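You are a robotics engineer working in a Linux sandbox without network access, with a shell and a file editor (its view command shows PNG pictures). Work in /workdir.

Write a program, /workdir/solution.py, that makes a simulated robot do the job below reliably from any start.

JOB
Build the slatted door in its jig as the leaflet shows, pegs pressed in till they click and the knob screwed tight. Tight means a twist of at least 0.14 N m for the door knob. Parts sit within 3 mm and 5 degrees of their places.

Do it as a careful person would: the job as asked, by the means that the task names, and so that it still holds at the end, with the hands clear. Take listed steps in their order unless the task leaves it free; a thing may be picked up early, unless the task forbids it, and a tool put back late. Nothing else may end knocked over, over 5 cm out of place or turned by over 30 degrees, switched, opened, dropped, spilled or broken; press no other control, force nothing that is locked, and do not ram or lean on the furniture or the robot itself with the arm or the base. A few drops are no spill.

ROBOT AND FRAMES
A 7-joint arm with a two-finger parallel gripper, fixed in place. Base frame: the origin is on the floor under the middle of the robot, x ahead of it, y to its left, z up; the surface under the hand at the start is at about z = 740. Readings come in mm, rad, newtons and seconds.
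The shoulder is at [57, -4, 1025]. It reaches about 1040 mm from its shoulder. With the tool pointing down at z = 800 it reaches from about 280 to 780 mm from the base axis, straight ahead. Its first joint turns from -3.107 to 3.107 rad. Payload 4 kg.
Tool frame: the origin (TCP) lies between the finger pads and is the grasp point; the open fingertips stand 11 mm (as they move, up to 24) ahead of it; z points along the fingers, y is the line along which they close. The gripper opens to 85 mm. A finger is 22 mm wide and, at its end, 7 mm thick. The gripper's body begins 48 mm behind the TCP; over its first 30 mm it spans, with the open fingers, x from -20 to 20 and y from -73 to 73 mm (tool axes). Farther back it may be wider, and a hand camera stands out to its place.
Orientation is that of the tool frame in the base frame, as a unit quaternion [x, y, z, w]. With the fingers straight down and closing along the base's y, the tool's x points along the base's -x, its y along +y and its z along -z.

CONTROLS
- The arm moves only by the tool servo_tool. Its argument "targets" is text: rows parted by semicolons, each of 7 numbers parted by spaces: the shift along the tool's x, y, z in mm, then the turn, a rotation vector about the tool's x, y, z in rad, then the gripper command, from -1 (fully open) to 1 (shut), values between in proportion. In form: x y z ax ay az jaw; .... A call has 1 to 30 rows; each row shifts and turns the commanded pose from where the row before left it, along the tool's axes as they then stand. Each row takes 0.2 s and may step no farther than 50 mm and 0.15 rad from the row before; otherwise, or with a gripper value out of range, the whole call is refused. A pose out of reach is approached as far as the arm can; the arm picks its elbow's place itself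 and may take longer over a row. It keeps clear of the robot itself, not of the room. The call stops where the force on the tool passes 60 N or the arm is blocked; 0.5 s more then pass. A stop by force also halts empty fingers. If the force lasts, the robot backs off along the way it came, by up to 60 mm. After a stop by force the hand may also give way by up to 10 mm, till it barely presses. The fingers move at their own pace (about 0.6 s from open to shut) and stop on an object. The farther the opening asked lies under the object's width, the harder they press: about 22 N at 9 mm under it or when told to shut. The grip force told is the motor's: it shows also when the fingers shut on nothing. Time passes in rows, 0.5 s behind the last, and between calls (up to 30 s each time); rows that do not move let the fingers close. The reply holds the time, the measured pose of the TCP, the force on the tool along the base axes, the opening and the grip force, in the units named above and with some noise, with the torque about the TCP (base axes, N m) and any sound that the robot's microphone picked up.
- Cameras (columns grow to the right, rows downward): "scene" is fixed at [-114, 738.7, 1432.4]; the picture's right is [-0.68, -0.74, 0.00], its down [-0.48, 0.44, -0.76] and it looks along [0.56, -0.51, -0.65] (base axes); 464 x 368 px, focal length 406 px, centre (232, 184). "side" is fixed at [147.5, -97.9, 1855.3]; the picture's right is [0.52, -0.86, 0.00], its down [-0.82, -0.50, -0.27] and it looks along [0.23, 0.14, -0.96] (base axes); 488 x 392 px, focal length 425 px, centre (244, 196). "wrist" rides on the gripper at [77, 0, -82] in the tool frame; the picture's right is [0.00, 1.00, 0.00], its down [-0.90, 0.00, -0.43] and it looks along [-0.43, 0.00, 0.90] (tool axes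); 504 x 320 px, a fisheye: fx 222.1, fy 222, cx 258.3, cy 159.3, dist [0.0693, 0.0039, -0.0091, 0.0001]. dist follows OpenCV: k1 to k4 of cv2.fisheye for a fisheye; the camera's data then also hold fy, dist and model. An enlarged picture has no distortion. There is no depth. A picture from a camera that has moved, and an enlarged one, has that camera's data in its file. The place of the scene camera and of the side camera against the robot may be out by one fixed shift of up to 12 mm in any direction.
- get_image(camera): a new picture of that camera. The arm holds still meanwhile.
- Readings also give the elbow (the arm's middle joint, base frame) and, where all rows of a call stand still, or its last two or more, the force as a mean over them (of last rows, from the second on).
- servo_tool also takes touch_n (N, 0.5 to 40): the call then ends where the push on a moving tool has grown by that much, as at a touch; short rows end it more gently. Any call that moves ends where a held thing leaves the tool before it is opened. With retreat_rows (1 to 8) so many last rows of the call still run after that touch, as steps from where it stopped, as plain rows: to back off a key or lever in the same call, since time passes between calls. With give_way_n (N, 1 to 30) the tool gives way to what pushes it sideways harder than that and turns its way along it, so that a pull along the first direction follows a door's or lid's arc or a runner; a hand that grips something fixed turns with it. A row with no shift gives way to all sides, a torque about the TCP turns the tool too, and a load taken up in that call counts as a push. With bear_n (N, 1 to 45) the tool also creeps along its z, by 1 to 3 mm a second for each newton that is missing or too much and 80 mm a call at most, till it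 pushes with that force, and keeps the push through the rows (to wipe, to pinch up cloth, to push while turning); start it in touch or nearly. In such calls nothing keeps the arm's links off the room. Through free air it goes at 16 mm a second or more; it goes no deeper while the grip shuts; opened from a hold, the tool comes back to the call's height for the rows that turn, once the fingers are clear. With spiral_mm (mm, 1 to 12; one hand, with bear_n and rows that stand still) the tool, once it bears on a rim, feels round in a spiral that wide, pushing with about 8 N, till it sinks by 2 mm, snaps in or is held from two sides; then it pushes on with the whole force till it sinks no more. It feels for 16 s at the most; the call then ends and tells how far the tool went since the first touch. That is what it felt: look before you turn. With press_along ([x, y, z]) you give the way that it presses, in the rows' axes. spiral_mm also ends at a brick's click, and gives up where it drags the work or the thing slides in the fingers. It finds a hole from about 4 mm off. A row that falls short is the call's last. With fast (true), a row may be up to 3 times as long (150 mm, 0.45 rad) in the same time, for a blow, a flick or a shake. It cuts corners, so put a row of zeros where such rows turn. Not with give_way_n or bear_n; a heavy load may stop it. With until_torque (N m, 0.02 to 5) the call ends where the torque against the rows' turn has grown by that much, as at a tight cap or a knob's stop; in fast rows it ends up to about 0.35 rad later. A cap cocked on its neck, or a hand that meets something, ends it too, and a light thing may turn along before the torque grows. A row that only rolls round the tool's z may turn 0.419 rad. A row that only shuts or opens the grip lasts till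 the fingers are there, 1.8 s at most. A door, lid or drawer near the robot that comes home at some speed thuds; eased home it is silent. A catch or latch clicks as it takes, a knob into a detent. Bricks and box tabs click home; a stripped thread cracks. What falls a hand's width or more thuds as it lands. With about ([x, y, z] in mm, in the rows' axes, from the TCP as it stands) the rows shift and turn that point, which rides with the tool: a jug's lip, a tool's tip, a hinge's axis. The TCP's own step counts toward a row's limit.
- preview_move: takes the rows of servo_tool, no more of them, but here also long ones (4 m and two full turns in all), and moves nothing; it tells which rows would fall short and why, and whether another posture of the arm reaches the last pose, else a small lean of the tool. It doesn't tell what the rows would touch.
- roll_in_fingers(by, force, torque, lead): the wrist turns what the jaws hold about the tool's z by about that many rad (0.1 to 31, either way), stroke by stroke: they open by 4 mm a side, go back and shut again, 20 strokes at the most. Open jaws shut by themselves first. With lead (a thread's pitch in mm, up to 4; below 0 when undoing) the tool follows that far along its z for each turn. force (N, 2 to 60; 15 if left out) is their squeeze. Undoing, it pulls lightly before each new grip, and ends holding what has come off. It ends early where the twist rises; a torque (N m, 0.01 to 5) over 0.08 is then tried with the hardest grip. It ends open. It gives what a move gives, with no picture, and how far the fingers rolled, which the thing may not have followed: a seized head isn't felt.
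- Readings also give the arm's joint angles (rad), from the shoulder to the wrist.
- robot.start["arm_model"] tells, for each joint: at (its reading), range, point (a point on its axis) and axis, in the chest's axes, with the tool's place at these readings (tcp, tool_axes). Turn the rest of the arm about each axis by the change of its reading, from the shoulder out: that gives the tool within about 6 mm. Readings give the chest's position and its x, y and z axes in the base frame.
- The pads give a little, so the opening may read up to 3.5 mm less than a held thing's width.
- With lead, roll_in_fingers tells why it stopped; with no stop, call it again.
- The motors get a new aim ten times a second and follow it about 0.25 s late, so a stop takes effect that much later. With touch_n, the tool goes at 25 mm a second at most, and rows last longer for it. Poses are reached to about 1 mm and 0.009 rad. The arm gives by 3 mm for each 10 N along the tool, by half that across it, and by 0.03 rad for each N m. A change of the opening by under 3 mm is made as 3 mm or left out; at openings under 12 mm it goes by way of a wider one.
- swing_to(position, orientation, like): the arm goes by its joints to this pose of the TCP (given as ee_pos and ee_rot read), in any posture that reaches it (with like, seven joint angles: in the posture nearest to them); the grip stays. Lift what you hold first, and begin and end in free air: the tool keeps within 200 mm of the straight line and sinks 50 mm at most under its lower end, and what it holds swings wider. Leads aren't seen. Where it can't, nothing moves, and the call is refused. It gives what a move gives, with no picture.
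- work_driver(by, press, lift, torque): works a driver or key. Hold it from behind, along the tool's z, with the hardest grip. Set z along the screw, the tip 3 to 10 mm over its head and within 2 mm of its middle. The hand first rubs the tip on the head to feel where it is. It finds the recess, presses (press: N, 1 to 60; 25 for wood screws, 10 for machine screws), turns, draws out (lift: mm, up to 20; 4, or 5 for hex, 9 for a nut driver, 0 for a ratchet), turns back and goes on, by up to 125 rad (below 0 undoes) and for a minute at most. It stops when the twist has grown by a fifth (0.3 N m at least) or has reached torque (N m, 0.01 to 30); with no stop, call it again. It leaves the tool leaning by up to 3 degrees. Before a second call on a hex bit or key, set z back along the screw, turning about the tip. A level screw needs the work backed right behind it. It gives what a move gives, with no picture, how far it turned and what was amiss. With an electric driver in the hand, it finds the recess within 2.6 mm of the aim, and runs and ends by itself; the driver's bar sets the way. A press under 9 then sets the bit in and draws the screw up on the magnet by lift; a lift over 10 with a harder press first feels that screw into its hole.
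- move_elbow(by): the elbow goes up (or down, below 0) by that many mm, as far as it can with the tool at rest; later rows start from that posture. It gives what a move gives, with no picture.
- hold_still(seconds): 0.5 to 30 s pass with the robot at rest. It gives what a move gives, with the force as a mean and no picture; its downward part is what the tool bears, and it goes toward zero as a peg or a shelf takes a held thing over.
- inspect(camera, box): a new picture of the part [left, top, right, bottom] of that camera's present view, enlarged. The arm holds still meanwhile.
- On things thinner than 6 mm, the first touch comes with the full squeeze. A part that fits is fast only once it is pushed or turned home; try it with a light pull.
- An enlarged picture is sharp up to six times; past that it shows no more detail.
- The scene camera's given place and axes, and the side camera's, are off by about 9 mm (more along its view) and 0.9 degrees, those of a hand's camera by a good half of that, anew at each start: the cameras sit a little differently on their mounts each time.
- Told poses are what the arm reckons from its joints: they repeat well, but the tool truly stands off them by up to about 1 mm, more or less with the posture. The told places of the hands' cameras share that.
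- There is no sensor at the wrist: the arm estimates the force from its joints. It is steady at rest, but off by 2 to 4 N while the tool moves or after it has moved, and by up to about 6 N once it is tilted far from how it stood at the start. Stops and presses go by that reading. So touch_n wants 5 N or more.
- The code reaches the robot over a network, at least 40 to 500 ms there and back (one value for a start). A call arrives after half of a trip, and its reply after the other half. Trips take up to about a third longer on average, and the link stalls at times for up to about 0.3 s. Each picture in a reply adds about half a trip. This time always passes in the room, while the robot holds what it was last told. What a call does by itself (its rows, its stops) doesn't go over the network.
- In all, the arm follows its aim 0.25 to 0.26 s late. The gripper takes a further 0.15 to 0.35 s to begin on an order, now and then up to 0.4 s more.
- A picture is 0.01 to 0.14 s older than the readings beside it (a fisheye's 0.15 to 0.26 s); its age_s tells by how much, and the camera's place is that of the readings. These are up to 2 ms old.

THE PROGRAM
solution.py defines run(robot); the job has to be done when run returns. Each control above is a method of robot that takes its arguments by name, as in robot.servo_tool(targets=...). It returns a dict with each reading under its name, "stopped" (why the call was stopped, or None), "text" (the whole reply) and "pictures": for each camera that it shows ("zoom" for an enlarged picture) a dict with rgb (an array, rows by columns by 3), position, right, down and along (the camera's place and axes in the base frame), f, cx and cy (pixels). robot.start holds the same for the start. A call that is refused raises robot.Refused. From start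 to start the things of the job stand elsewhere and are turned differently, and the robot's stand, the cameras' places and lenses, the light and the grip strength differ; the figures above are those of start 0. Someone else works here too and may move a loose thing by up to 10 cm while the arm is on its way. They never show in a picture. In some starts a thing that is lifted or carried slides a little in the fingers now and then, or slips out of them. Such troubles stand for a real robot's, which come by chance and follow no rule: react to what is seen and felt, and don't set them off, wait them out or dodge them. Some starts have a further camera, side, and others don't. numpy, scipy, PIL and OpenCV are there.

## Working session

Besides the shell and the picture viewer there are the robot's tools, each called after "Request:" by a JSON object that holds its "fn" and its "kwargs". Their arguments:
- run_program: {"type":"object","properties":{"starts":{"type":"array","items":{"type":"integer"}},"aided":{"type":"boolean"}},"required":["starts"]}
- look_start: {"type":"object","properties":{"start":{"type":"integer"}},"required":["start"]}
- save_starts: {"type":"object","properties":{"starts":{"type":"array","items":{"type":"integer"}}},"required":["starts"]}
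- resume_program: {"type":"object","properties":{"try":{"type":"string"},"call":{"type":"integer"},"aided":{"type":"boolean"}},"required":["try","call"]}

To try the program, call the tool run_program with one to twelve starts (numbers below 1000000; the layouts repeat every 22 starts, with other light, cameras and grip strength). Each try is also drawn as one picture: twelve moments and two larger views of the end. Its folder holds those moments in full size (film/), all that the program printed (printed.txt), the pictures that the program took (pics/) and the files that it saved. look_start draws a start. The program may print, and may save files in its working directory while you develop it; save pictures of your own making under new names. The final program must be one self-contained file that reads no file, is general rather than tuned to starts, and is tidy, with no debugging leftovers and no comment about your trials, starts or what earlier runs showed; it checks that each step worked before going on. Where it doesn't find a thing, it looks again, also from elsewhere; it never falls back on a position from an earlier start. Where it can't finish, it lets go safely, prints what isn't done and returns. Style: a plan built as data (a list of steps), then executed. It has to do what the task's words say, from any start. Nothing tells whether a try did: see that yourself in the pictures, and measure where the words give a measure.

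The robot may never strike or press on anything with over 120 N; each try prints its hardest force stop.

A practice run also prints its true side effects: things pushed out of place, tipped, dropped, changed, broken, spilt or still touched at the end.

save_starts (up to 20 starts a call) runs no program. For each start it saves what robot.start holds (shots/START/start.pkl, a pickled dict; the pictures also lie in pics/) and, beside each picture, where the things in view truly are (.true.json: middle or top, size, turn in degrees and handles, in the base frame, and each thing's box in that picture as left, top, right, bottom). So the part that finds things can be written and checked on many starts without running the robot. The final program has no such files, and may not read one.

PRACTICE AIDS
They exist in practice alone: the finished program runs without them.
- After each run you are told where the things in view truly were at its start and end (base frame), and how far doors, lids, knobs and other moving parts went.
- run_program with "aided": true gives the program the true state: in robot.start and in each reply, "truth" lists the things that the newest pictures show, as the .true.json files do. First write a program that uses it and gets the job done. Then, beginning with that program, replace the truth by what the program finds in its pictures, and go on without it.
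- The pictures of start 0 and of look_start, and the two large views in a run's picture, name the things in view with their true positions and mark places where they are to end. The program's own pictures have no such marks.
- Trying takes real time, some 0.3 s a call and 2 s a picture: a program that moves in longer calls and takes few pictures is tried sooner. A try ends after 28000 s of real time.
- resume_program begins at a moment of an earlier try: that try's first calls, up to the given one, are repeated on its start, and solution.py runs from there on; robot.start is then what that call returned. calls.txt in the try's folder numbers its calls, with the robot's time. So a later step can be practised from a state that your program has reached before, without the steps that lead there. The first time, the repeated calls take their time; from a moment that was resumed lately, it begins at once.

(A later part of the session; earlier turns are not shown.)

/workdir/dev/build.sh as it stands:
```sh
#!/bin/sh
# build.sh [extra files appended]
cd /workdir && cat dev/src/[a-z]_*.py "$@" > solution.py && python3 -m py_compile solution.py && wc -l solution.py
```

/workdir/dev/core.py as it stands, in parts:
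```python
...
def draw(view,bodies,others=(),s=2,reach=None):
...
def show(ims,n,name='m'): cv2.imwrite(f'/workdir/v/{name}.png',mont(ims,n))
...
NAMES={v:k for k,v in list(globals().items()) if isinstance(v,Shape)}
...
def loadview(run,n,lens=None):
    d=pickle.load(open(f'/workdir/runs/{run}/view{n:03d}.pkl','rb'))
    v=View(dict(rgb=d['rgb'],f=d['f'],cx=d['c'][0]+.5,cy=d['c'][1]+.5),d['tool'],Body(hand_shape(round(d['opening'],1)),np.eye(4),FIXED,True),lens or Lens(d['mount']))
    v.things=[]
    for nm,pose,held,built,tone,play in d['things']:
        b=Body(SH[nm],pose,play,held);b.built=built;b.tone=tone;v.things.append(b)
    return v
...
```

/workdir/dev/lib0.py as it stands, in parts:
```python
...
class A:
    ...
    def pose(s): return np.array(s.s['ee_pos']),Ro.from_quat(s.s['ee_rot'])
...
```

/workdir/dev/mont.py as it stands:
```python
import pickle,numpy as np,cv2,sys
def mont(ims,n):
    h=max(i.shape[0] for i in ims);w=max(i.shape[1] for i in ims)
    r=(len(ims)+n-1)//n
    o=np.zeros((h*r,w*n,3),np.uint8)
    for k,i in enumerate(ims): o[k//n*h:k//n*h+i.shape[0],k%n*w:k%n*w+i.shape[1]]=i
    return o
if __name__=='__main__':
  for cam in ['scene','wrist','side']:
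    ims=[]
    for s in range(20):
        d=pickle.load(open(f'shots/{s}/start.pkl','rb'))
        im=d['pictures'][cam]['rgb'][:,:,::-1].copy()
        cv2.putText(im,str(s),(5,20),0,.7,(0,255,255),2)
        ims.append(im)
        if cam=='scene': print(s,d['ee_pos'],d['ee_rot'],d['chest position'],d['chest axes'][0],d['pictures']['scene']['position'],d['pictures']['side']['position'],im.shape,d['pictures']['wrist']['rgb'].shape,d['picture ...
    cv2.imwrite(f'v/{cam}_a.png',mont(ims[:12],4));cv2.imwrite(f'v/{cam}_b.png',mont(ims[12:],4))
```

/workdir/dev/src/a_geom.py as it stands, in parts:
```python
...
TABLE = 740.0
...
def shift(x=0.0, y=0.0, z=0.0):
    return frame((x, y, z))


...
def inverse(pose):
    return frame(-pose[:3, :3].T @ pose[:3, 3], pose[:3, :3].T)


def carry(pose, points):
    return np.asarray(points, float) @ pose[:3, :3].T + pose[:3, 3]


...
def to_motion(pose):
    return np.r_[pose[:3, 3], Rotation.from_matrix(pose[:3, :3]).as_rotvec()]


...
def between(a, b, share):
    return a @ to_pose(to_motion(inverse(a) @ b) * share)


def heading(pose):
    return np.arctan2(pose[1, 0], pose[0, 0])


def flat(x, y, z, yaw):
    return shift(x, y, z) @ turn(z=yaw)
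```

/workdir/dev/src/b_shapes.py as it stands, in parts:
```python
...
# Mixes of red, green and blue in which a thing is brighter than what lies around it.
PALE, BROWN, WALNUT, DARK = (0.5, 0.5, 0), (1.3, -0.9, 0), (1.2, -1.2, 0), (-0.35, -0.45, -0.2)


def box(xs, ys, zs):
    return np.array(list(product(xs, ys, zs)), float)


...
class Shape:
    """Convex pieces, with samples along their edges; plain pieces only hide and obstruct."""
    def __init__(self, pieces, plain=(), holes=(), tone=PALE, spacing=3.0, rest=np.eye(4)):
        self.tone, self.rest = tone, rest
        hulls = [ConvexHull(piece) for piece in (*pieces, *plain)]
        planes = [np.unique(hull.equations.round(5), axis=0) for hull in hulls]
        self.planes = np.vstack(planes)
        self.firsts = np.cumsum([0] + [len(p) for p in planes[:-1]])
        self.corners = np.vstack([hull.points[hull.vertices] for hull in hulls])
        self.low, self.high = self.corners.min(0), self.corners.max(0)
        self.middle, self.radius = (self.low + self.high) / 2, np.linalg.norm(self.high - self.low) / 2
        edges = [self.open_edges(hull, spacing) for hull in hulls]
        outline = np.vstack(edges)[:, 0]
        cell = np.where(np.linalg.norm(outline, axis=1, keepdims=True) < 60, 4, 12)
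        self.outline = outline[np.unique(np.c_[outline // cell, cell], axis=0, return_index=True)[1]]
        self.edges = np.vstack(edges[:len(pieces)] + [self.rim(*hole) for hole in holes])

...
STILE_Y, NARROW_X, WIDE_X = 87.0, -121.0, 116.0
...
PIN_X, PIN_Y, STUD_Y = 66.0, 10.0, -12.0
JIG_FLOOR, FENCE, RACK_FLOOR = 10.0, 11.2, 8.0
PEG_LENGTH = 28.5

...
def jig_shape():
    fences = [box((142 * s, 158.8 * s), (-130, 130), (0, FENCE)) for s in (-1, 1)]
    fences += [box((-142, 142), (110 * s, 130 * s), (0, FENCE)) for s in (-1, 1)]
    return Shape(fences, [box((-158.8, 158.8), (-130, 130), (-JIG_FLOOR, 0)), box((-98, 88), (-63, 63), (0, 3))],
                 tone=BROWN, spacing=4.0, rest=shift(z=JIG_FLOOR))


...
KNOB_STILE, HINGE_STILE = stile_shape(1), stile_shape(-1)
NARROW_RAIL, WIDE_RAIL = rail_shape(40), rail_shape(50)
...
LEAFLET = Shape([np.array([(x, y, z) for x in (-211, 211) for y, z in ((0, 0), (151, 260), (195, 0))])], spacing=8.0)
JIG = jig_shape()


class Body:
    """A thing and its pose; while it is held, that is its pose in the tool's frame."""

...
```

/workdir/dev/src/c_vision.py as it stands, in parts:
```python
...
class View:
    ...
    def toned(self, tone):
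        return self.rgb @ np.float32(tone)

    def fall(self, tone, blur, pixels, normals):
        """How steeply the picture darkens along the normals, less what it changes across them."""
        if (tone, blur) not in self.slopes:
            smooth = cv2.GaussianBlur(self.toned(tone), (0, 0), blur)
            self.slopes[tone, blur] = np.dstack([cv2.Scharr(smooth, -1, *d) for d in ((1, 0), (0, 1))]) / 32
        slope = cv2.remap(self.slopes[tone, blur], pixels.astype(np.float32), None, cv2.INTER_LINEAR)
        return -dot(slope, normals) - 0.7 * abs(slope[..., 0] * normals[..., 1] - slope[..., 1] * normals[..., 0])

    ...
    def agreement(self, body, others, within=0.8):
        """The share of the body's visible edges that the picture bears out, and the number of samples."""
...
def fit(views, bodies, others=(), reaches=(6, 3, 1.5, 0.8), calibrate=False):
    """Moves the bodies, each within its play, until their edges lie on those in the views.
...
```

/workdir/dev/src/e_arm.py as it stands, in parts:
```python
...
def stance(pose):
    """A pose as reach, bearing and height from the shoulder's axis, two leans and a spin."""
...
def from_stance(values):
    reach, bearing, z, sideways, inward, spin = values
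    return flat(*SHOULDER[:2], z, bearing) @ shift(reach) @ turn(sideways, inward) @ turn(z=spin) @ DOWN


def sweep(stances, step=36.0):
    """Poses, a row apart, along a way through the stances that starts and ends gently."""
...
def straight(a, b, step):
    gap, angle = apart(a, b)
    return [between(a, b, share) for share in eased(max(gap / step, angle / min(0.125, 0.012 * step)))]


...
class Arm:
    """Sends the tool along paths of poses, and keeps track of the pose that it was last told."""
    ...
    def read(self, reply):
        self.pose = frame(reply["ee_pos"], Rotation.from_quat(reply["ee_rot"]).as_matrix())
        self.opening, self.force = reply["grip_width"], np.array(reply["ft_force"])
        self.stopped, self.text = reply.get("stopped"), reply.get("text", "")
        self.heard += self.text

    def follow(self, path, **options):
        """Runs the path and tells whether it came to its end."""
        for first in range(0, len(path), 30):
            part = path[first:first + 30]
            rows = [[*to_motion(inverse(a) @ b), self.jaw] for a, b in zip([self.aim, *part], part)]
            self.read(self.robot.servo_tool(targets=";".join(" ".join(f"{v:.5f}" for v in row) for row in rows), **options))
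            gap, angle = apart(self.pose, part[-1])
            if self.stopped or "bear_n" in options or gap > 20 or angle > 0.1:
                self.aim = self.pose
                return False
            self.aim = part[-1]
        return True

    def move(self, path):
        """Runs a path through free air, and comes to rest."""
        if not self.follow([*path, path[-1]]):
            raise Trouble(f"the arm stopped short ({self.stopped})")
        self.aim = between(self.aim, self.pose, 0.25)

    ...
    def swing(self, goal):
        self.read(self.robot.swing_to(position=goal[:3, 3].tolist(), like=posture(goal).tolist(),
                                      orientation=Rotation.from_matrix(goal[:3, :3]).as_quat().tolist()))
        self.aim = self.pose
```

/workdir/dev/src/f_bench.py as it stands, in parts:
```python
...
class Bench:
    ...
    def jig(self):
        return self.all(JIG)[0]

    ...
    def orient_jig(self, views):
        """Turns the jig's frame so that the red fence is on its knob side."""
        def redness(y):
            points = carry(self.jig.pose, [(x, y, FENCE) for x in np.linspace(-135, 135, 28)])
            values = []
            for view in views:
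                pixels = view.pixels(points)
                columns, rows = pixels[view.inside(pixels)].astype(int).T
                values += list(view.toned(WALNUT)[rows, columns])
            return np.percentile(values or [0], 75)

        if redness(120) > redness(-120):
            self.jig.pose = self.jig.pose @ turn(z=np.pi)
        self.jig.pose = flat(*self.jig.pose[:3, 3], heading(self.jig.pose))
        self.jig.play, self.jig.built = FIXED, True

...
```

```bash
cd /workdir; for s in 0 1; do echo == $s; grep -v '^\(elbow\|joints allow\|chest\)' runs/011_start$s/printed.txt | sed -e 's/| ee_rot.*| stopped in/| stopped in/' -e 's/: the force on the tool changed.*//' | cut -c1-260; done
```

```text
== 0
survey 22 432.12 45.00 749.90 t 0.0 0.0 y -89.94
STEP 0 the knob stile call 14 t 25.0 real 62
   spot KNOB_STILE 6 0.95/296 [ 0.56  0.34  0.06  0.09  1.01 -1.58]
   choice 9.0 (7, 0, 0) stance [453.     0.63 777.12   0.     0.     2.47] q [ 0.63  0.71  0.    1.83 -0.    0.61 -0.67]
   gripped 43.9 err [-0.18 -0.11 -0.49 -0.1  -1.43  1.56] [0.2 0.6 1.8]
   door 7 drift [-0.51 -0.75 -0.07 -0.07 -0.72 -0.59] JIG 0.94/82 -0.  0.  0. -0.  
   held 7 0.92/215 [-0.01  0.04  0.46] 6  0.19  2.11 -3.25]
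   [77.8] t: 77.8 | ee_pos: [345.8, 47.4, 789.4] | stopped in row 13
   down 1.88 [0.7 1.4 2.1] [ 0.24  0.18  1.88 -0.19 -2.8   0.2 ] stopped in row 13
   check 8 0.94/299 [ 0.61 -0.03  1.79  0.35  0.15 -0.45]
STEP 1 the hinge stile call 28 t 82.6 real 111
   spot HINGE_STILE 9 0.94/266 [ 0.31  0.53 -0.04  0.25  0.75 -1.24]
   choice 11.6 (7, 0, 0) stance [483.74   0.77 777.03   0.     0.     2.33] q [ 0.77  0.75  0.    1.72 -0.    0.67 -0.81]
   gripped 43.9 err [ 0.42 -0.07 -0.03 -2.1   2.46 -3.34] [1.3 0.8 1.9]
   door 10 drift [-0.38 -0.53 -0.53  0.19 -0.12 -0.04] KNOB 0.86/114 -0.26 -0.15  0.01 JIG 0.94/40 -0.  0.  0.  0. -
   held 10 0.94/185 [-0.    0.01 -0.24] 4 -0.   -0.43  2.44]
   [103.2] t: 103.2 | ee_pos: [520.5, 47.2, 788.8] | stopped in row 14
   down 1.50 [0.4 1.1 2.4] [ 0.28  0.63  1.5   2.42  0.27 -0.7 ] stopped in row 14
   check 11 0.94/270 [ 0.21  0.57  1.33 -0.43  0.47 -0.28]
STEP 2 the narrow rail call 42 t 107.7 real 140
   spot NARROW_RAIL 12 1.00/212 [ 0.78  0.77  0.12  0.03 -0.15 -1.59]
   choice 11.1 (7, 1, 0) stance [508.91   0.95 779.27  -0.13  -0.09   5.32] q [1.03 0.75 0.   1.72 0.25 0.6  1.89]
   gripped 40.0 err [ 0.78  0.49 -0.38 -3.23  1.97 -0.69] [0.8 0.6 0.7]
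   door 13 drift [ 0.22 -0.13 -0.43  0.23  0.89 -1.27] HING 0.97/53  0.94  0.24  0.01 KNOB 0.84/205  0.26  0.15 -0.01 JIG 1.00/48 -0. -0.  0.  0.  
   held 13 0.96/189 [-0.32  0.    0.29] 8 -0.02 -2.28 -0.19]
   [137.3] t: 137.3 | ee_pos: [434.7, 165.5, 791.6] | stopped in row 13
   down 0.40 [0.1 0.7 1.9] [ 0.61 -0.23  0.4  -0.52 -1.98  0.73] stopped in row 13
   check 14 0.90/211 [ 0.17 -0.53  0.06  1.11 -3.82  2.63]
STEP 3 the wide rail call 57 t 142.1 real 176
   spot WIDE_RAIL 15 1.00/220 [ 1.1   1.39  0.39 -0.1  -0.55 -0.11]
   choice 11.1 (7, 1, 0) stance [621.04   1.04 778.16  -0.16  -0.01   4.75] q [1.12 1.   0.   1.13 0.19 1.02 1.43]
   gripped 49.9 err [ 0.25  0.1  -0.02  1.68 -0.89  4.9 ] [0.9 0.5 0.9]
   door 16 drift [ 0.07 -0.77 -0.46  0.12  0.68 -0.21] NARR 0.00/0 0. 0. 0. 0. 0. 0. HING 0.98/56 -0.78  0.12  0.02 KNOB 0.89/189 -0.28  0.07 -0.01 JIG 0.00/0 0. 0. 0. 0. 0. 0.
   held 16 0.93/199 [ 0.09 -0.    0.72] 2 -0.61 -0.04 -2.9 ]
   [167.9] t: 167.9 | ee_pos: [435.2, -70.9, 790.7] | stopped in row 13
   down 0.53 [ 0.3 -0.7  1.3] [-0.88 -0.13  0.53  0.31  0.24  1.63] stopped in row 13
   check 17 0.92/219 [-0.73  0.23 -0.03  0.5  -6.56 -1.5 ]
STEP 4 peg 1 call 71 t 172.6 real 209
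   spot PEG 18 0.94/84 [  0.19   0.31  -0.98 -11.05  -0.02  -1.94]
   choice 11.0 (7, 0, 11) stance [802.72   0.67 768.    -0.3   -0.56   2.65] q [ 0.81  1.16  0.    1.01  0.73  0.55 -1.18]
   gripped 17.6 err [ 0.4   0.32 -0.67 -2.54 -0.97  3.03] [ 1.2 -2.   1.5]
   door 19 drift [-0.18  0.4  -0.02 -0.99 -1.06  0.23] WIDE 0.00/0 0. 0. 0. 0. 0. 0. NARR 0.84/112  0.12 -0.53 -0.04 HING 0.00/0 0. 0. 0. 0. 0. 0. KNOB 0.83/203  1.07 -0.04  0.05
   held 20 0.70/68 [0.11 0.21 0.5 ] 1 -0.07 -1.32  0.06]
   down 11.64 [1.3 3.4 6.4] [ 0.25  0.5  11.64  5.24 -2.67 -0.13] None
   [207.1] t: 207.1 | ee_pos: [345.8, 165.6, 816.0] | ee_rot: [1.0, 0.002, 0.0, -0.003] | ft_force: [-3.7, -2.4, 30.8] | moment: [-0.1, 0.37, 0.06] | grip_width: 0.0 | gripper_force: 11.5 | joint angles: [0.764, 0.459, 0.326, 2.217, -0.309, 0.504, -0.192] | el
   press 21 [-3.7 -2.4 30.8] [ 0.23  0.06 -1.91] None  126.0, 1401.0]
heard: snap
   check 22 1.00/32 [-0.66  0.36 -0.97 -2.25  4.17  2.18]
STEP 5 peg 2 call 90 t 210.7 real 258
Traceback (most recent call last):
  File "solution.py", line 1200, in run
    step.action(b,*step.details)
    ~~~~~~~~~~~^^^^^^^^^^^^^^^^^
  File "solution.py", line 1095, in drive_peg
    choice = self.take(PEG, seats())
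  File "solution.py", line 976, in take
    raise Trouble("no grip")
<run_path>.Trouble: no grip
== 1
survey 22 431.51 -105.82 749.39 t 0.0 0.0 y -90.10
STEP 0 the knob stile call 14 t 25.1 real 59
   spot KNOB_STILE 6 0.95/264 [ 0.51 -0.34 -0.07  0.17  0.31  0.97]
   choice 8.5 (4, 0, 0) stance [388.54   0.24 776.91   0.     0.     2.87] q [ 0.24  0.62  0.    2.05 -0.    0.47 -0.27]
   gripped 44.0 err [-0.35 -0.44  0.21  0.1  -0.18 -3.14] [-1.2  1.9  0.2]
   door 7 drift [-0.12  0.18 -0.17 -0.07 -0.16 -0.39] JIG 0.97/65  0.  0.  0. -0. -
   held 7 0.82/199 [ 0.38 -0.08 -0.11] 1 -0.09  1.49  3.14]
   [77.2] t: 77.2 | ee_pos: [344.9, -103.8, 788.8] | stopped in row 13
   down 2.28 [-1.4  0.4  3.4] [-0.38  0.37  2.28  0.09  0.3   1.1 ] stopped in row 13
   check 8 0.93/283 [-0.6   0.18  2.23 -0.74  1.39  0.87]
STEP 1 the hinge stile call 28 t 82.0 real 106
   spot HINGE_STILE 9 0.94/249 [-0.2   0.11 -0.07 -0.2   0.29  0.52]
   choice 11.4 (7, 0, 0) stance [400.82   0.52 776.79   0.     0.     2.63] q [ 0.52  0.64  0.    2.01 -0.    0.5  -0.51]
   gripped 44.0 err [ 0.16  0.01 -0.21  2.1   4.17 -2.39] [-1.7 -0.2  0.2]
   door 10 drift [-0.27 -0.26 -0.38 -0.05 -0.16 -0.36] KNOB 0.66/36 -0.18  0.07  0.   JIG 0.92/36 -0.  0.  0.  0.  
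   held 10 0.89/215 [-0.52  0.04  0.04] 4 -0.27 -2.63  2.65]
   [103.5] t: 103.5 | ee_pos: [518.6, -103.3, 792.9] | stopped in row 11
   down 6.02 [-0.6  0.7  0.2] [-0.65 -0.55  6.02 -1.16 -4.76  1.63] stopped in row 11
   check 11 0.94/270 [-0.5  -0.35  1.79 -1.74 -4.78 -0.16]
STEP 2 the narrow rail call 42 t 108.4 real 134
   spot NARROW_RAIL 12 0.99/205 [ 0.15 -0.27 -0.05 -0.04 -0.32  0.74]
   choice 11.1 (7, 0, 0) stance [420.26   0.76 779.2    0.13   0.09   2.17] q [ 0.67  0.71  0.    1.84 -0.19  0.71 -0.73]
   gripped 40.0 err [ 0.8   0.04 -0.4  -3.13 -0.99 -2.16] [-1.1  0.8  0.4]
   door 13 drift [-0.3   0.26 -0.9  -0.73  0.26 -0.26] HING 0.95/40  1.08 -0.14  0.01 KNOB 0.82/163  0.35 -0.07  0.01 JIG 0.95/44 -0. -0.  0.  0.  
   held 13 0.86/170 [-0.82  0.02  0.49] 9  0.3  -0.33  1.43]
   [128.8] t: 128.8 | ee_pos: [434.3, 14.6, 806.2] | stopped in row 6
   down 14.58 [-0.6  0.5  2.8] [ 0.13 -0.15 14.58  1.61 -5.24 -0.32] stopped in row 6
   check 14 0.51/193 [ 2.01 -0.01 14.99  6.33 -0.74 -2.45]
STEP 3 the wide rail call 56 t 134.5 real 166
   spot WIDE_RAIL 15 0.99/220 [-0.32  0.29 -0.03  0.13  0.01 -1.02]
   choice 11.3 (7, 1, 0) stance [519.01   0.9  775.91   0.     0.     2.44] q [ 0.9   0.81  0.    1.58 -0.    0.75 -0.71]
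   gripped 50.1 err [-0.16  0.04 -0.24  4.45 -3.59  3.49] [-1.4  0.1  1.8]
   door 16 drift [ 0.19 -0.76 -0.2   0.13  0.53 -0.1 ] HING 0.98/57 -0.82 -0.01  0.02 KNOB 0.88/110 -0.21  0.27 -0.01 NARR 0.00/0 0. 0. 0. 0. 0. 0. JIG 0.00/0 0. 0. 0. 0. 0. 0.
   held 16 0.87/157 [0.05 0.04 0.58] 8  0.11  4.44 -1.78]
   [160.7] t: 160.7 | ee_pos: [431.8, -221.4, 788.4] | stopped in row 14
   down -0.06 [-0.1  0.1  0.6] [-0.94 -0.11 -0.06 -6.34 -2.81  1.87] stopped in row 14
   check 17 0.94/220 [-0.85  0.61 -0.32 -0.48 -7.38  0.66]
STEP 4 peg 1 call 70 t 165.6 real 201
   spot PEG 18 0.88/85 [ 0.12 -0.48 -0.93 17.51  0.01  3.08]
   choice 11.2 (7, 0, 11) stance [702.17   0.55 766.66   0.77  -0.2    4.46] q [ 0.23  1.31  0.    0.77 -0.85  1.27  1.99]
   gripped 17.6 err [-1.99  0.88  0.67  4.8  -0.1   1.11] [-0.7 -0.1  0.8]
   door 19 drift [-0.48  0.28 -0.52 -0.58 -0.12  0.33] WIDE 0.00/0 0. 0. 0. 0. 0. 0. HING 0.00/0 0. 0. 0. 0. 0. 0. KNOB 0.86/183  0.44  0.03  0.01 NARR 0.43/111 -0.18  0.07  0.01
   held 20 0.58/63 [1.06 0.02 0.61] 2 -0.15 -0.65  0.11]
   [191.6] t: 191.6 | ee_pos: [361.0, 15.2, 834.8] | stopped in row 7
   down 20.90 [0.7 0.3 2.3] [-0.    0.3  20.9  -2.76 -2.85  3.02] stopped in row 7
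   press 21 [ 0.  -0.4  0.3] [  0.07   0.31 -13.83] None 473, -0.503]
   check 22 0.12/36 [-0.61 -2.24 -0.19 -1.1   0.21  0.26]
STEP 5 peg 2 call 89 t 206.7 real 246
   spot PEG 23 0.78/84 [ 0.2  -0.87 -0.51 15.91 -0.04  2.79]
   choice 10.3 (7, 3, 11) stance [418.98   0.33 768.66   0.47  -0.09   4.53] q [-0.01  0.76  0.    1.97 -0.82  0.67  2.44]
   gripped 17.6 err [-0.04 -0.35 -0.12  1.41  1.13  1.65] [-0.6 -1.2  1.7]
   door 24 drift [ 0.4   0.13 -0.35  0.54 -2.73 -0.88] WIDE 0.62/64 -0.01  0.27  0.03 HING 0.50/108  0.33  0.09  0.03 KNOB 0.57/193  0.4   0.07  0.05 NARR 0.34/143  0.    1.71 -0.13
   held 25 0.97/61 [ 0.65 -0.31 -0.43] 3  0.42  1.28 -0.47]
   [228.8] t: 228.8 | ee_pos: [521.3, 33.9, 830.5] | stopped in row 8
   down 20.40 [-0.8  2.2 -1. ] [ 0.16  0.35 20.4   4.68  3.17 -2.69] stopped in row 8
   press 26 [-0.7  0.6  0.3] [  1.16   0.92 -13.3 ] None 942, 0.855]
   check 27 0.04/36 [ 3.86 -1.65  0.03 -0.13 -1.82  0.4 ]
END call 108 t 244.6 real 288
```

View /workdir/runs/011_start1/film.png

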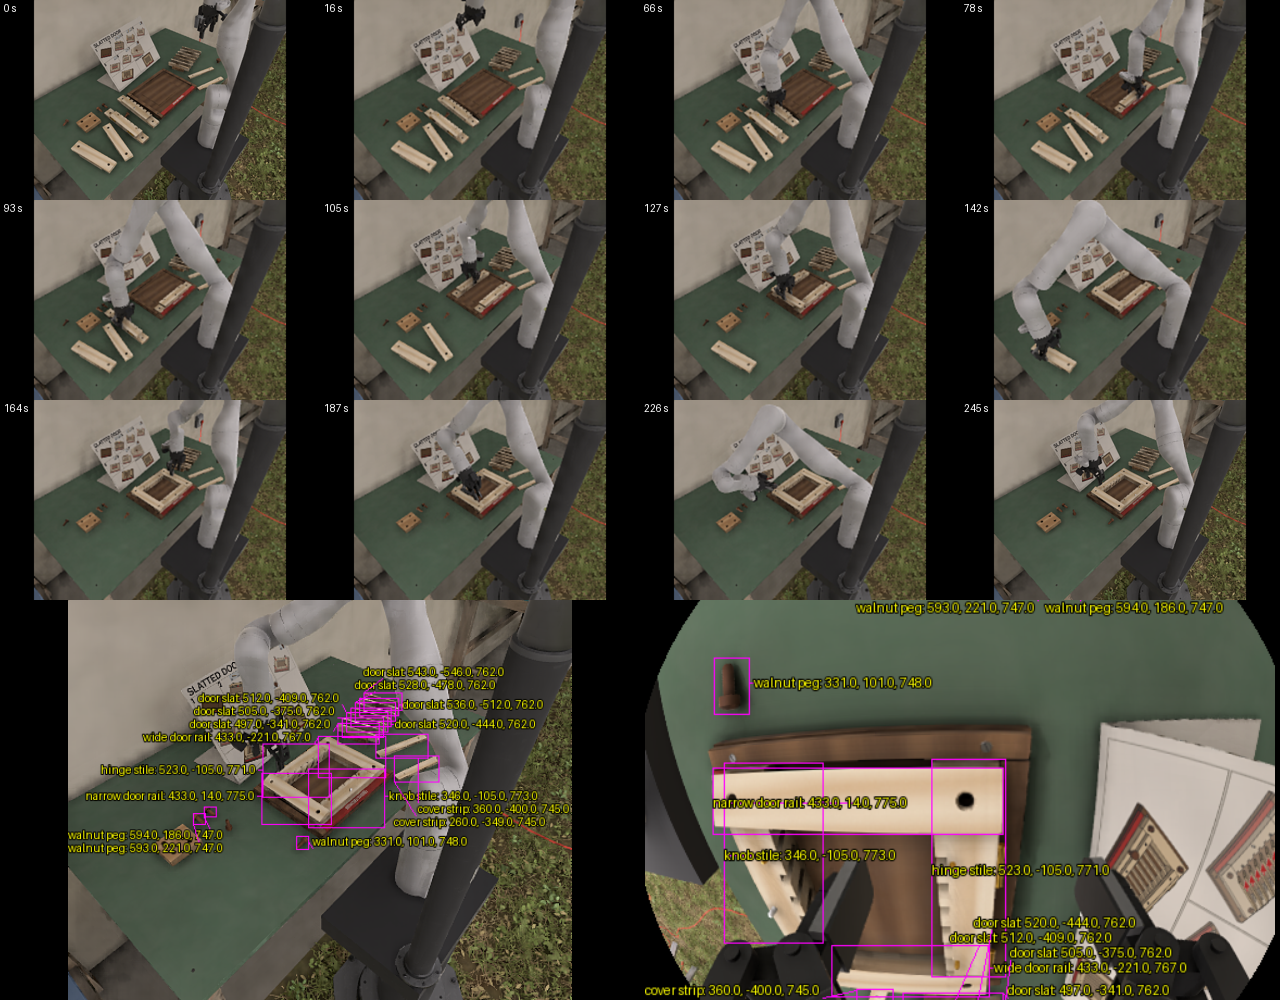

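```bash
cd /workdir; cat > dev/t_land.py <<'E'
def run(robot):
    arm=Arm(robot)
    def err(tag): 
        e=to_motion(arm.pose@inverse(arm.aim)); print(tag,(arm.pose-arm.aim)[:3,3],e[3:]*1e3,arm.force)
    for st in ([420,0.0,930,0,0,np.pi],[480,0.1,930,0.6,0,np.pi],[320,-0.1,930,0,0,np.pi/2+0.1]):
        g=from_stance(np.array(st,float))
        if st[0]==420:
            arm.swing(shift(z=100)@g)
        arm.follow(sweep([stance(arm.aim),np.array(st,float)])+[g]);err('arrive')
        arm.follow([arm.aim]*2);err('still')
        for rep in range(2):
            for k in range(5):
                arm.follow(straight(arm.aim,arm.aim@shift(z=8),2.5),**({'touch_n':10} if rep else {}));err('down%d'%rep)
            arm.follow([arm.aim]*2);err('still')
            arm.follow(straight(arm.aim,g,12));err('up')
        for k in range(4):
            arm.follow(straight(arm.aim,shift(x=0.5)@arm.aim@shift(z=4),2.0));err('down+x')
        for k in range(4):
            arm.follow(straight(arm.aim,shift(y=0.5)@arm.aim,2.0));err('y')
E
dev/build.sh dev/debug_tail.py dev/t_land.py
```

```text
1208 solution.py
```

Request:
{"fn": "run_program", "kwargs": {"starts": [0]}}

```text
start 0: the program ran to its end; ended at 110 s after 73 calls; force stops 0; side effects: none; picture: runs/012_start0/film.png
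truly, at the start (base frame, mm): knob stile middle [430.0, 265.0, 761.0], turned -3.0 degrees; hinge stile middle [410.0, 340.0, 760.0], turned -2.0 degrees; narrow door rail middle [359.0, 413.0, 755.0], turned -91.0 degrees; wide door rail middle [374.0, 535.0, 755.0], turned -118.0 degrees; door slat middle [630.0, -135.0, 762.0], turned -92.0 degrees; door slat middle [630.0, -170.0, 762.0], turned -92.0 degrees; door slat middle [631.0, -205.0, 762.0], turned -89.0 degrees; door slat middle [632.0, -240.0, 762.0], turned -89.0 degrees; door slat middle [632.0, -275.0, 762.0], turned -89.0 degrees; door slat middle [633.0, -310.0, 762.0], turned -89.0 degrees; door slat middle [633.0, -345.0, 762.0], turned -90.0 degrees; cover strip middle [335.0, -232.0, 745.0], turned -86.0 degrees; cover strip middle [407.0, -256.0, 745.0], turned -84.0 degrees; walnut peg middle [706.0, 504.0, 747.0], turned 60.0 degrees; walnut peg middle [683.0, 550.0, 747.0], turned -8.0 degrees; walnut peg middle [648.0, 373.0, 747.0], turned -135.0 degrees
truly, at the end (base frame, mm): knob stile middle [430.0, 265.0, 761.0], turned -3.0 degrees; hinge stile middle [410.0, 340.0, 760.0], turned -2.0 degrees; narrow door rail middle [359.0, 413.0, 755.0], turned -91.0 degrees; wide door rail middle [374.0, 535.0, 755.0], turned -118.0 degrees; door slat middle [630.0, -135.0, 762.0], turned -92.0 degrees; door slat middle [630.0, -170.0, 762.0], turned -92.0 degrees; door slat middle [631.0, -205.0, 762.0], turned -89.0 degrees; door slat middle [632.0, -240.0, 762.0], turned -89.0 degrees; door slat middle [632.0, -275.0, 762.0], turned -89.0 degrees; door slat middle [633.0, -310.0, 762.0], turned -89.0 degrees; door slat middle [633.0, -345.0, 762.0], turned -90.0 degrees; cover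 strip middle [335.0, -232.0, 745.0], turned -86.0 degrees; cover strip middle [407.0, -256.0, 745.0], turned -84.0 degrees; walnut peg middle [706.0, 504.0, 747.0], turned 60.0 degrees; walnut peg middle [683.0, 550.0, 747.0], turned -8.0 degrees; walnut peg middle [648.0, 373.0, 747.0], turned -135.0 degrees
36] [ 0.9 -1.2  1.8]
down0 [ 0.75 -0.09 -0.09] [-0.09 -2.36 -4.36] [ 0.9 -1.5  1.7]
still [ 0.85 -0.29  0.11] [-0.09 -2.36 -4.36] [ 0.9 -1.5  1.6]
up [ 0.9  -0.02  0.2 ] [ 3.63 -0.26 -3.83] [ 0.5 -0.8 -0.2]
down1 [ 0.75  0.09 -0.2 ] [ 3.63 -0.26 -3.83] [ 0.7 -1.6  2. ]
down1 [ 0.8   0.09 -0.09] [ 3.63 -0.26 -3.83] [ 0.6 -0.8  2.5]
down1 [ 0.35 -0.3  -0.29] [ 3.63 -0.26 -3.83] [-0.3 -1.4  2.1]
down1 [0.2  0.1  0.01] [ 3.63 -0.26 -3.83] [-0.8 -1.4  1.7]
down1 [ 0.55 -0.39  0.11] [ 3.63 -0.26 -3.83] [-0.1 -1.4  1.9]
still [ 0.65 -0.59  0.31] [ 3.63 -0.26 -3.83] [-0.1 -1.4  1.9]
up [ 0.9  -0.22  0.9 ] [ 3.63 -0.26 -3.83] [ 0.2 -0.4  0.9]
down+x [ 0.72 -0.47  0.1 ] [ 3.63 -0.26 -3.83] [ 0.9 -1.5  2.7]
down+x [ 1.15 -0.51  0.6 ] [ 3.63 -0.26 -3.83] [ 0.9 -2.3  2.6]
down+x [ 1.17  0.24 -0.2 ] [ 3.63 -0.26 -3.83] [ 0.2 -1.6  2.1]
down+x [1.5  0.29 0.21] [ 3.63 -0.26 -3.83] [ 0.4 -1.4  2.6]
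y [ 1.3  -0.21  0.21] [ 3.63 -0.26 -3.83] [ 0.9 -1.3  2.5]
y [ 0.8  -0.11  0.11] [ 3.63 -0.26 -3.83] [ 1.2 -1.5  2.7]
y [ 1.5  -0.01  0.01] [ 3.63 -0.26 -3.83] [ 0.7 -1.7  2.9]
y [ 1.4  -0.61  0.01] [ 3.63 -0.26 -3.83] [ 0.7 -1.7  2.9]
arrive [0.7  0.75 0.9 ] [ 4.24 -1.41 -5.66] [1.1 0.6 0.6]
still [0.8  0.65 0.7 ] [ 4.24 -1.41 -5.66] [1.1 0.7 0.7]
down0 [0.4  0.65 0.3 ] [ 4.24 -1.41 -5.66] [0.7 0.3 2.4]
down0 [0.9  0.65 0.4 ] [ 4.24 -1.41 -5.66] [0.9 0.2 2.1]
down0 [0.3  0.65 0.2 ] [ 4.24 -1.41 -5.66] [-0.8  1.3  2. ]
down0 [1.2  0.75 0.7 ] [ 4.24 -1.41 -5.66] [0.  1.2 2. ]
down0 [1.   0.45 0.  ] [ 4.24 -1.41 -5.66] [1.8 1.3 1.7]
still [1.1  0.55 0.1 ] [ 4.24 -1.41 -5.66] [1.8 1.3 1.8]
up [0.7  0.55 1.2 ] [ 5.66 -2.83 -5.66] [ 0.9  0.7 -0.7]
down1 [0.6  0.45 0.4 ] [ 4.24 -1.41 -5.66] [0.9 0.6 1.4]
down1 [0.4  0.65 0.4 ] [ 4.24 -1.41 -5.66] [1.2 0.9 2.1]
down1 [0.7  0.65 0.4 ] [ 4.24 -1.41 -5.66] [1.1 1.1 1.9]
down1 [1.1  0.75 0.8 ] [ 4.24 -1.41 -5.66] [0.2 0.9 1.8]
down1 [0.6  0.55 0.7 ] [ 4.24 -1.41 -5.66] [0.1 1.  0.8]
still [0.6  0.55 0.7 ] [ 4.24 -1.41 -5.66] [0.1 1.  0.8]
up [0.3  0.85 0.7 ] [ 5.66 -2.83 -5.66] [ 0.3  0.6 -1. ]
down+x [-0.    0.45  0.5 ] [ 4.24 -1.41 -5.66] [0.6 0.5 0.8]
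down+x [0.3  0.85 0.6 ] [ 4.24 -1.41 -5.66] [1.1 0.7 1.3]
down+x [0.8  0.45 0.8 ] [ 4.24 -1.41 -5.66] [0.9 0.6 1.8]
down+x [0.8  0.45 0.7 ] [ 4.24 -1.41 -5.66] [0.2 0.8 1.7]
y [ 1.5   0.65 -0.1 ] [ 4.24 -1.41 -5.66] [0.2 0.4 1.7]
y [1.5  0.05 0.  ] [ 4.24 -1.41 -5.66] [0.2 0.4 1.7]
y [0.8  0.25 0.  ] [ 4.24 -1.41 -2.83] [0.4 0.3 1.4]
y [ 0.8  -0.25  0.  ] [ 4.24 -1.41 -5.66] [0.4 0.3 1.4]
```

```bash
cd /workdir; cat runs/012_start0/printed.txt
```

```text
arrive [-0.5  0.3 -0.2] [-2.  4. -6.] [-0.1  0.5  2. ]
still [-0.3  0.2  0.1] [-2.  2. -6.] [-0.1  0.4  2.1]
down0 [0.  0.4 0.2] [-2.  4. -6.] [-0.9  0.1  2.2]
down0 [0.4 0.3 0.3] [-2.  2. -6.] [0.2 0.6 1.4]
down0 [-0.3  0.8  0.4] [-2.  2. -6.] [0.6 0.3 1.4]
down0 [-0.4  0.9  0. ] [-2.  4. -6.] [0.4 0.3 1.2]
down0 [ 0.2  0.7 -0.2] [-2.  2. -6.] [0.7 1.  1. ]
still [ 0.1  0.6 -0.2] [-2.  2. -6.] [0.7 1.  1. ]
up [0.2 0.3 0.8] [-2.  2. -6.] [ 0.7 -0.3 -0.9]
down1 [-0.3  1.  -0.4] [-2.  4. -6.] [-0.1 -0.1  0.4]
down1 [0.4 0.9 0.3] [-2.  2. -6.] [0.2 0.  0.7]
down1 [-0.3  0.4 -0.2] [-2.  2. -6.] [-0.2  0.3  0.3]
down1 [-0.2  0.3 -0.6] [-2.  4. -6.] [-0.3  0.   0.7]
down1 [-0.2  1.  -0.5] [-2.  4. -6.] [ 0.  -0.1  0.5]
still [ 0.   0.9 -0.3] [-2.  2. -6.] [ 0.  -0.2  0.5]
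up [0.1 0.8 0.7] [-2.  2. -6.] [-0.2 -0.2 -1.2]
down+x [0.2 0.9 0.1] [-2.  2. -6.] [0.4 0.3 0.1]
down+x [-0.3  0.7  0.1] [-2.  2. -6.] [-0.2  1.4  0.1]
down+x [-0.2  0.6 -0.1] [-2.  2. -6.] [-0.3  1.7 -0.4]
down+x [0.3 0.6 0.5] [-2.  2. -6.] [-0.1  1.5  0.5]
y [0.3 0.1 0.5] [-2.  2. -6.] [0.  1.5 0.5]
y [1.  0.5 0.4] [-2.  2. -6.] [-0.2  1.1  0.2]
y [ 1.  -0.1  0.4] [-2.  2. -6.] [-0.1  1.1  0.2]
y [-0.1  0.1  0.5] [-2.  2. -6.] [0.1 1.  0.4]
arrive [ 0.4  -0.12 -0.4 ] [-0.06 -2.95 -2.45] [ 0.4 -1.5  1.5]
still [ 0.3  -0.12 -0.3 ] [-0.09 -2.36 -4.36] [ 0.3 -1.4  1.5]
down0 [0.65 0.49 0.3 ] [-0.06 -2.95 -2.45] [ 0.7 -1.6  2.3]
down0 [ 0.2   0.59 -0.49] [-0.09 -2.36 -4.36] [ 1.  -1.   2.7]
down0 [0.35 0.1  0.21] [-0.09 -2.36 -4.36] [ 1.3 -1.   2. ]
down0 [ 0.9  -0.2   0.31] [-0.09 -2.36 -4.36] [ 0.9 -1.2  1.8]
down0 [ 0.75 -0.09 -0.09] [-0.09 -2.36 -4.36] [ 0.9 -1.5  1.7]
still [ 0.85 -0.29  0.11] [-0.09 -2.36 -4.36] [ 0.9 -1.5  1.6]
up [ 0.9  -0.02  0.2 ] [ 3.63 -0.26 -3.83] [ 0.5 -0.8 -0.2]
down1 [ 0.75  0.09 -0.2 ] [ 3.63 -0.26 -3.83] [ 0.7 -1.6  2. ]
down1 [ 0.8   0.09 -0.09] [ 3.63 -0.26 -3.83] [ 0.6 -0.8  2.5]
down1 [ 0.35 -0.3  -0.29] [ 3.63 -0.26 -3.83] [-0.3 -1.4  2.1]
down1 [0.2  0.1  0.01] [ 3.63 -0.26 -3.83] [-0.8 -1.4  1.7]
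down1 [ 0.55 -0.39  0.11] [ 3.63 -0.26 -3.83] [-0.1 -1.4  1.9]
still [ 0.65 -0.59  0.31] [ 3.63 -0.26 -3.83] [-0.1 -1.4  1.9]
up [ 0.9  -0.22  0.9 ] [ 3.63 -0.26 -3.83] [ 0.2 -0.4  0.9]
down+x [ 0.72 -0.47  0.1 ] [ 3.63 -0.26 -3.83] [ 0.9 -1.5  2.7]
down+x [ 1.15 -0.51  0.6 ] [ 3.63 -0.26 -3.83] [ 0.9 -2.3  2.6]
down+x [ 1.17  0.24 -0.2 ] [ 3.63 -0.26 -3.83] [ 0.2 -1.6  2.1]
down+x [1.5  0.29 0.21] [ 3.63 -0.26 -3.83] [ 0.4 -1.4  2.6]
y [ 1.3  -0.21  0.21] [ 3.63 -0.26 -3.83] [ 0.9 -1.3  2.5]
y [ 0.8  -0.11  0.11] [ 3.63 -0.26 -3.83] [ 1.2 -1.5  2.7]
y [ 1.5  -0.01  0.01] [ 3.63 -0.26 -3.83] [ 0.7 -1.7  2.9]
y [ 1.4  -0.61  0.01] [ 3.63 -0.26 -3.83] [ 0.7 -1.7  2.9]
arrive [0.7  0.75 0.9 ] [ 4.24 -1.41 -5.66] [1.1 0.6 0.6]
still [0.8  0.65 0.7 ] [ 4.24 -1.41 -5.66] [1.1 0.7 0.7]
down0 [0.4  0.65 0.3 ] [ 4.24 -1.41 -5.66] [0.7 0.3 2.4]
down0 [0.9  0.65 0.4 ] [ 4.24 -1.41 -5.66] [0.9 0.2 2.1]
down0 [0.3  0.65 0.2 ] [ 4.24 -1.41 -5.66] [-0.8  1.3  2. ]
down0 [1.2  0.75 0.7 ] [ 4.24 -1.41 -5.66] [0.  1.2 2. ]
down0 [1.   0.45 0.  ] [ 4.24 -1.41 -5.66] [1.8 1.3 1.7]
still [1.1  0.55 0.1 ] [ 4.24 -1.41 -5.66] [1.8 1.3 1.8]
up [0.7  0.55 1.2 ] [ 5.66 -2.83 -5.66] [ 0.9  0.7 -0.7]
down1 [0.6  0.45 0.4 ] [ 4.24 -1.41 -5.66] [0.9 0.6 1.4]
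down1 [0.4  0.65 0.4 ] [ 4.24 -1.41 -5.66] [1.2 0.9 2.1]
down1 [0.7  0.65 0.4 ] [ 4.24 -1.41 -5.66] [1.1 1.1 1.9]
down1 [1.1  0.75 0.8 ] [ 4.24 -1.41 -5.66] [0.2 0.9 1.8]
down1 [0.6  0.55 0.7 ] [ 4.24 -1.41 -5.66] [0.1 1.  0.8]
still [0.6  0.55 0.7 ] [ 4.24 -1.41 -5.66] [0.1 1.  0.8]
up [0.3  0.85 0.7 ] [ 5.66 -2.83 -5.66] [ 0.3  0.6 -1. ]
down+x [-0.    0.45  0.5 ] [ 4.24 -1.41 -5.66] [0.6 0.5 0.8]
down+x [0.3  0.85 0.6 ] [ 4.24 -1.41 -5.66] [1.1 0.7 1.3]
down+x [0.8  0.45 0.8 ] [ 4.24 -1.41 -5.66] [0.9 0.6 1.8]
down+x [0.8  0.45 0.7 ] [ 4.24 -1.41 -5.66] [0.2 0.8 1.7]
y [ 1.5   0.65 -0.1 ] [ 4.24 -1.41 -5.66] [0.2 0.4 1.7]
y [1.5  0.05 0.  ] [ 4.24 -1.41 -5.66] [0.2 0.4 1.7]
y [0.8  0.25 0.  ] [ 4.24 -1.41 -2.83] [0.4 0.3 1.4]
y [ 0.8  -0.25  0.  ] [ 4.24 -1.41 -5.66] [0.4 0.3 1.4]
```

```bash
cd /workdir; cat > dev/w2.py <<'E'
exec(open('/workdir/dev/core.py').read())
run=sys.argv[1];ims=[]
for n in map(int,sys.argv[2:]):
    v=loadview(run,n)
    try: th=loadview(run,n+1).things
    except: th=v.things
    th=v.things
    bs=[b for b in th if b.built or b.held]
    for b in bs:
        if not b.held: b.play=(2,2,2,.005,.005,.01)
    fit([v],bs,th,(3,1.5,.8))
    print(n,v.size,[(NAMES[b.shape],'%.2f/%d'%v.agreement(b,th)) for b in bs])
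    ims.append(draw(v,bs,th,s=1))
show(ims,2)
E
python3 dev/w2.py 011_start0 13 16 19 21
```

```text
13 [504 504] [('NARROW_RAIL', '0.96/189'), ('JIG', '1.00/48'), ('HINGE_STILE', '0.96/54'), ('KNOB_STILE', '0.83/207')]
16 [504 504] [('WIDE_RAIL', '0.92/199'), ('NARROW_RAIL', '0.00/0'), ('JIG', '0.00/0'), ('HINGE_STILE', '0.98/56'), ('KNOB_STILE', '0.89/189')]
19 [504 504] [('WIDE_RAIL', '0.00/0'), ('NARROW_RAIL', '0.84/114'), ('JIG', '0.93/38'), ('HINGE_STILE', '0.00/0'), ('KNOB_STILE', '0.83/203'), ('PEG', '0.48/69')]
21 [504 504] [('WIDE_RAIL', '0.00/0'), ('NARROW_RAIL', '0.84/121'), ('JIG', '1.00/102'), ('HINGE_STILE', '0.00/0'), ('KNOB_STILE', '0.82/264')]
```

View /workdir/v/m.png

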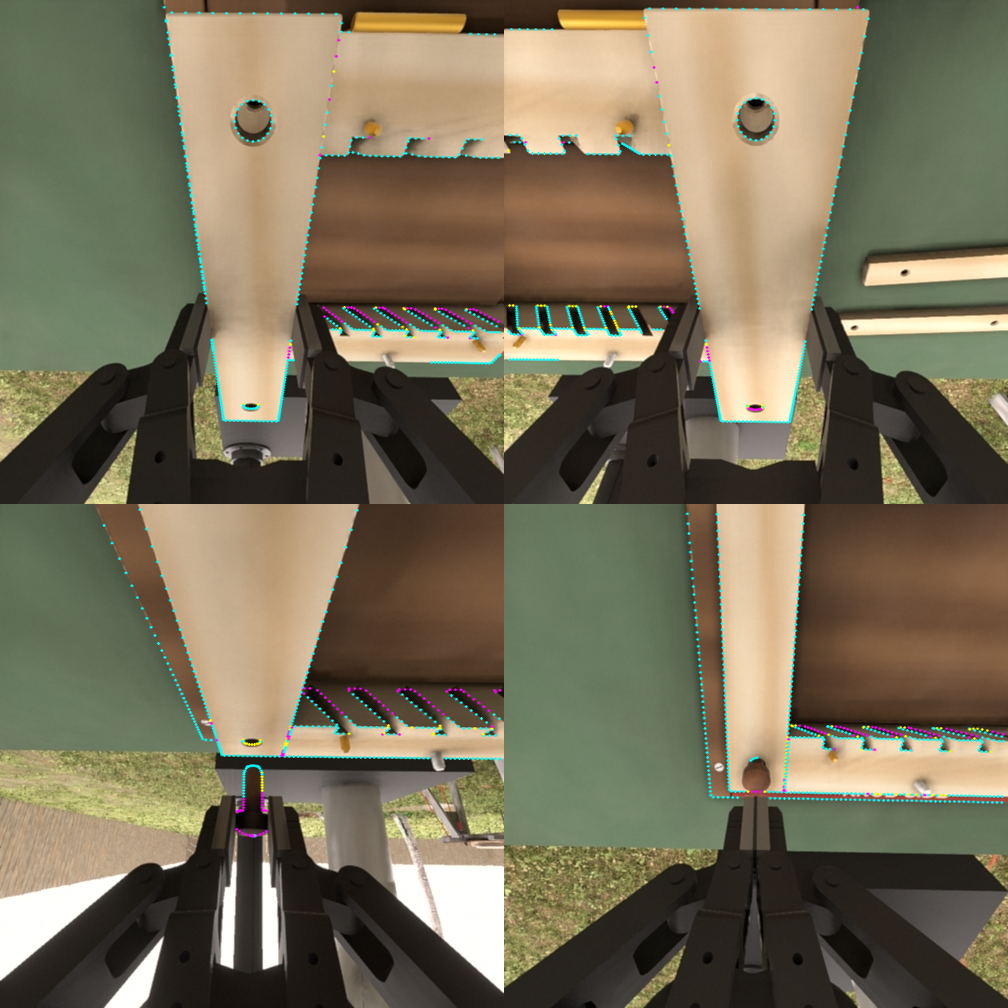

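```bash
cd /workdir; python3 - <<'E'
import re
def sub(p,a,b,n=1):
    s=open(p).read();assert a in s,(p,a);open(p,'w').write(s.replace(a,b,n))
B='dev/src/b_shapes.py'
sub(B,'PALE, BROWN, WALNUT, DARK = (0.5, 0.5, 0), (1.3, -0.9, 0), (1.2, -1.2, 0), (-0.35, -0.45, -0.2)\n',
'PALE, BROWN, WALNUT, DARK = (0.5, 0.5, 0), (1.3, -0.9, 0), (1.2, -1.2, 0), (-0.35, -0.45, -0.2)\nANY_TONE = None\n')
sub(B,'        self.tone, self.rest = tone, rest\n','        self.pieces, self.plain, self.holes, self.tone, self.rest = pieces, plain, holes, tone, rest\n')
sub(B,'JIG_FLOOR, FENCE, RACK_FLOOR = 10.0, 11.2, 8.0','JIG_FLOOR, FENCE, RACK_FLOOR = 11.8, 9.4, 8.0')
sub(B,'PEG_LENGTH = 28.5','PEG_LENGTH, PEG_TOP = 28.5, 7.8')
sub(B,"""    return Shape(fences, [box((-158.8, 158.8), (-130, 130), (-JIG_FLOOR, 0)), box((-98, 88), (-63, 63), (0, 3))],
                 tone=BROWN, spacing=4.0, rest=shift(z=JIG_FLOOR))
""","""    board = box((-158.8, 158.8), (-130, 130), (-JIG_FLOOR, 0))
    return Shape(fences, [board], tone=BROWN, spacing=4.0, rest=shift(z=JIG_FLOOR))


def joined(places):
    \"\"\"One shape from several, each at its place.\"\"\"
    return Shape([carry(pose, piece) for shape, pose in places.items() for piece in shape.pieces],
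                 [carry(pose, piece) for shape, pose in places.items() for piece in shape.plain])
""")
sub(B,"JIG = jig_shape()\n","""JIG = jig_shape()
FRAME_PLACES = {KNOB_STILE: shift(y=-STILE_Y), HINGE_STILE: shift(y=STILE_Y),
                NARROW_RAIL: flat(NARROW_X, 0, 0, np.pi / 2), WIDE_RAIL: flat(WIDE_X, 0, 0, -np.pi / 2)}
FRAME = joined(FRAME_PLACES)
""")
C='dev/src/c_vision.py'
sub(C,'''        if (tone, blur) not in self.slopes:
            smooth = cv2.GaussianBlur(self.toned(tone), (0, 0), blur)
''','''        if tone is ANY_TONE:
            return np.max([self.fall(mix, blur, pixels, way * normals) for mix in (WALNUT, DARK) for way in (-1, 1)], 0)
        if (tone, blur) not in self.slopes:
            smooth = cv2.GaussianBlur(self.toned(tone), (0, 0), blur)
''')
A='dev/src/e_arm.py'
sub(A,'''            if self.stopped or "bear_n" in options or gap > 20 or angle > 0.1:
                self.aim = self.pose
                return False
''','''            if self.stopped or "bear_n" in options or gap > 20 or angle > 0.1:
                self.aim = self.pose
                return False
''')
sub(A,'self.aim = between(self.aim, self.pose, 0.25)','self.aim = between(self.aim, self.pose, 0.5)')
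F='dev/src/f_bench.py'
sub(F,"self.jig.pose = flat(*self.jig.pose[:3, 3], heading(self.jig.pose))","self.jig.pose = flat(*self.jig.pose[:2, 3], TABLE + JIG_FLOOR, heading(self.jig.pose))")
E
python3 - <<'E'
exec(open('/workdir/dev/core.py').read())
print(len(FRAME.edges),len(FRAME.planes),len(FRAME.outline),FRAME.radius)
for s,p in FRAME_PLACES.items(): print(NAMES[s],carry(p,(0,1,0))-p[:3,3])
E
```

```text
1700 220 372 181.23258537029153
KNOB_STILE [0. 1. 0.]
HINGE_STILE [0. 1. 0.]
NARROW_RAIL [-1.  0.  0.]
WIDE_RAIL [1. 0. 0.]
```

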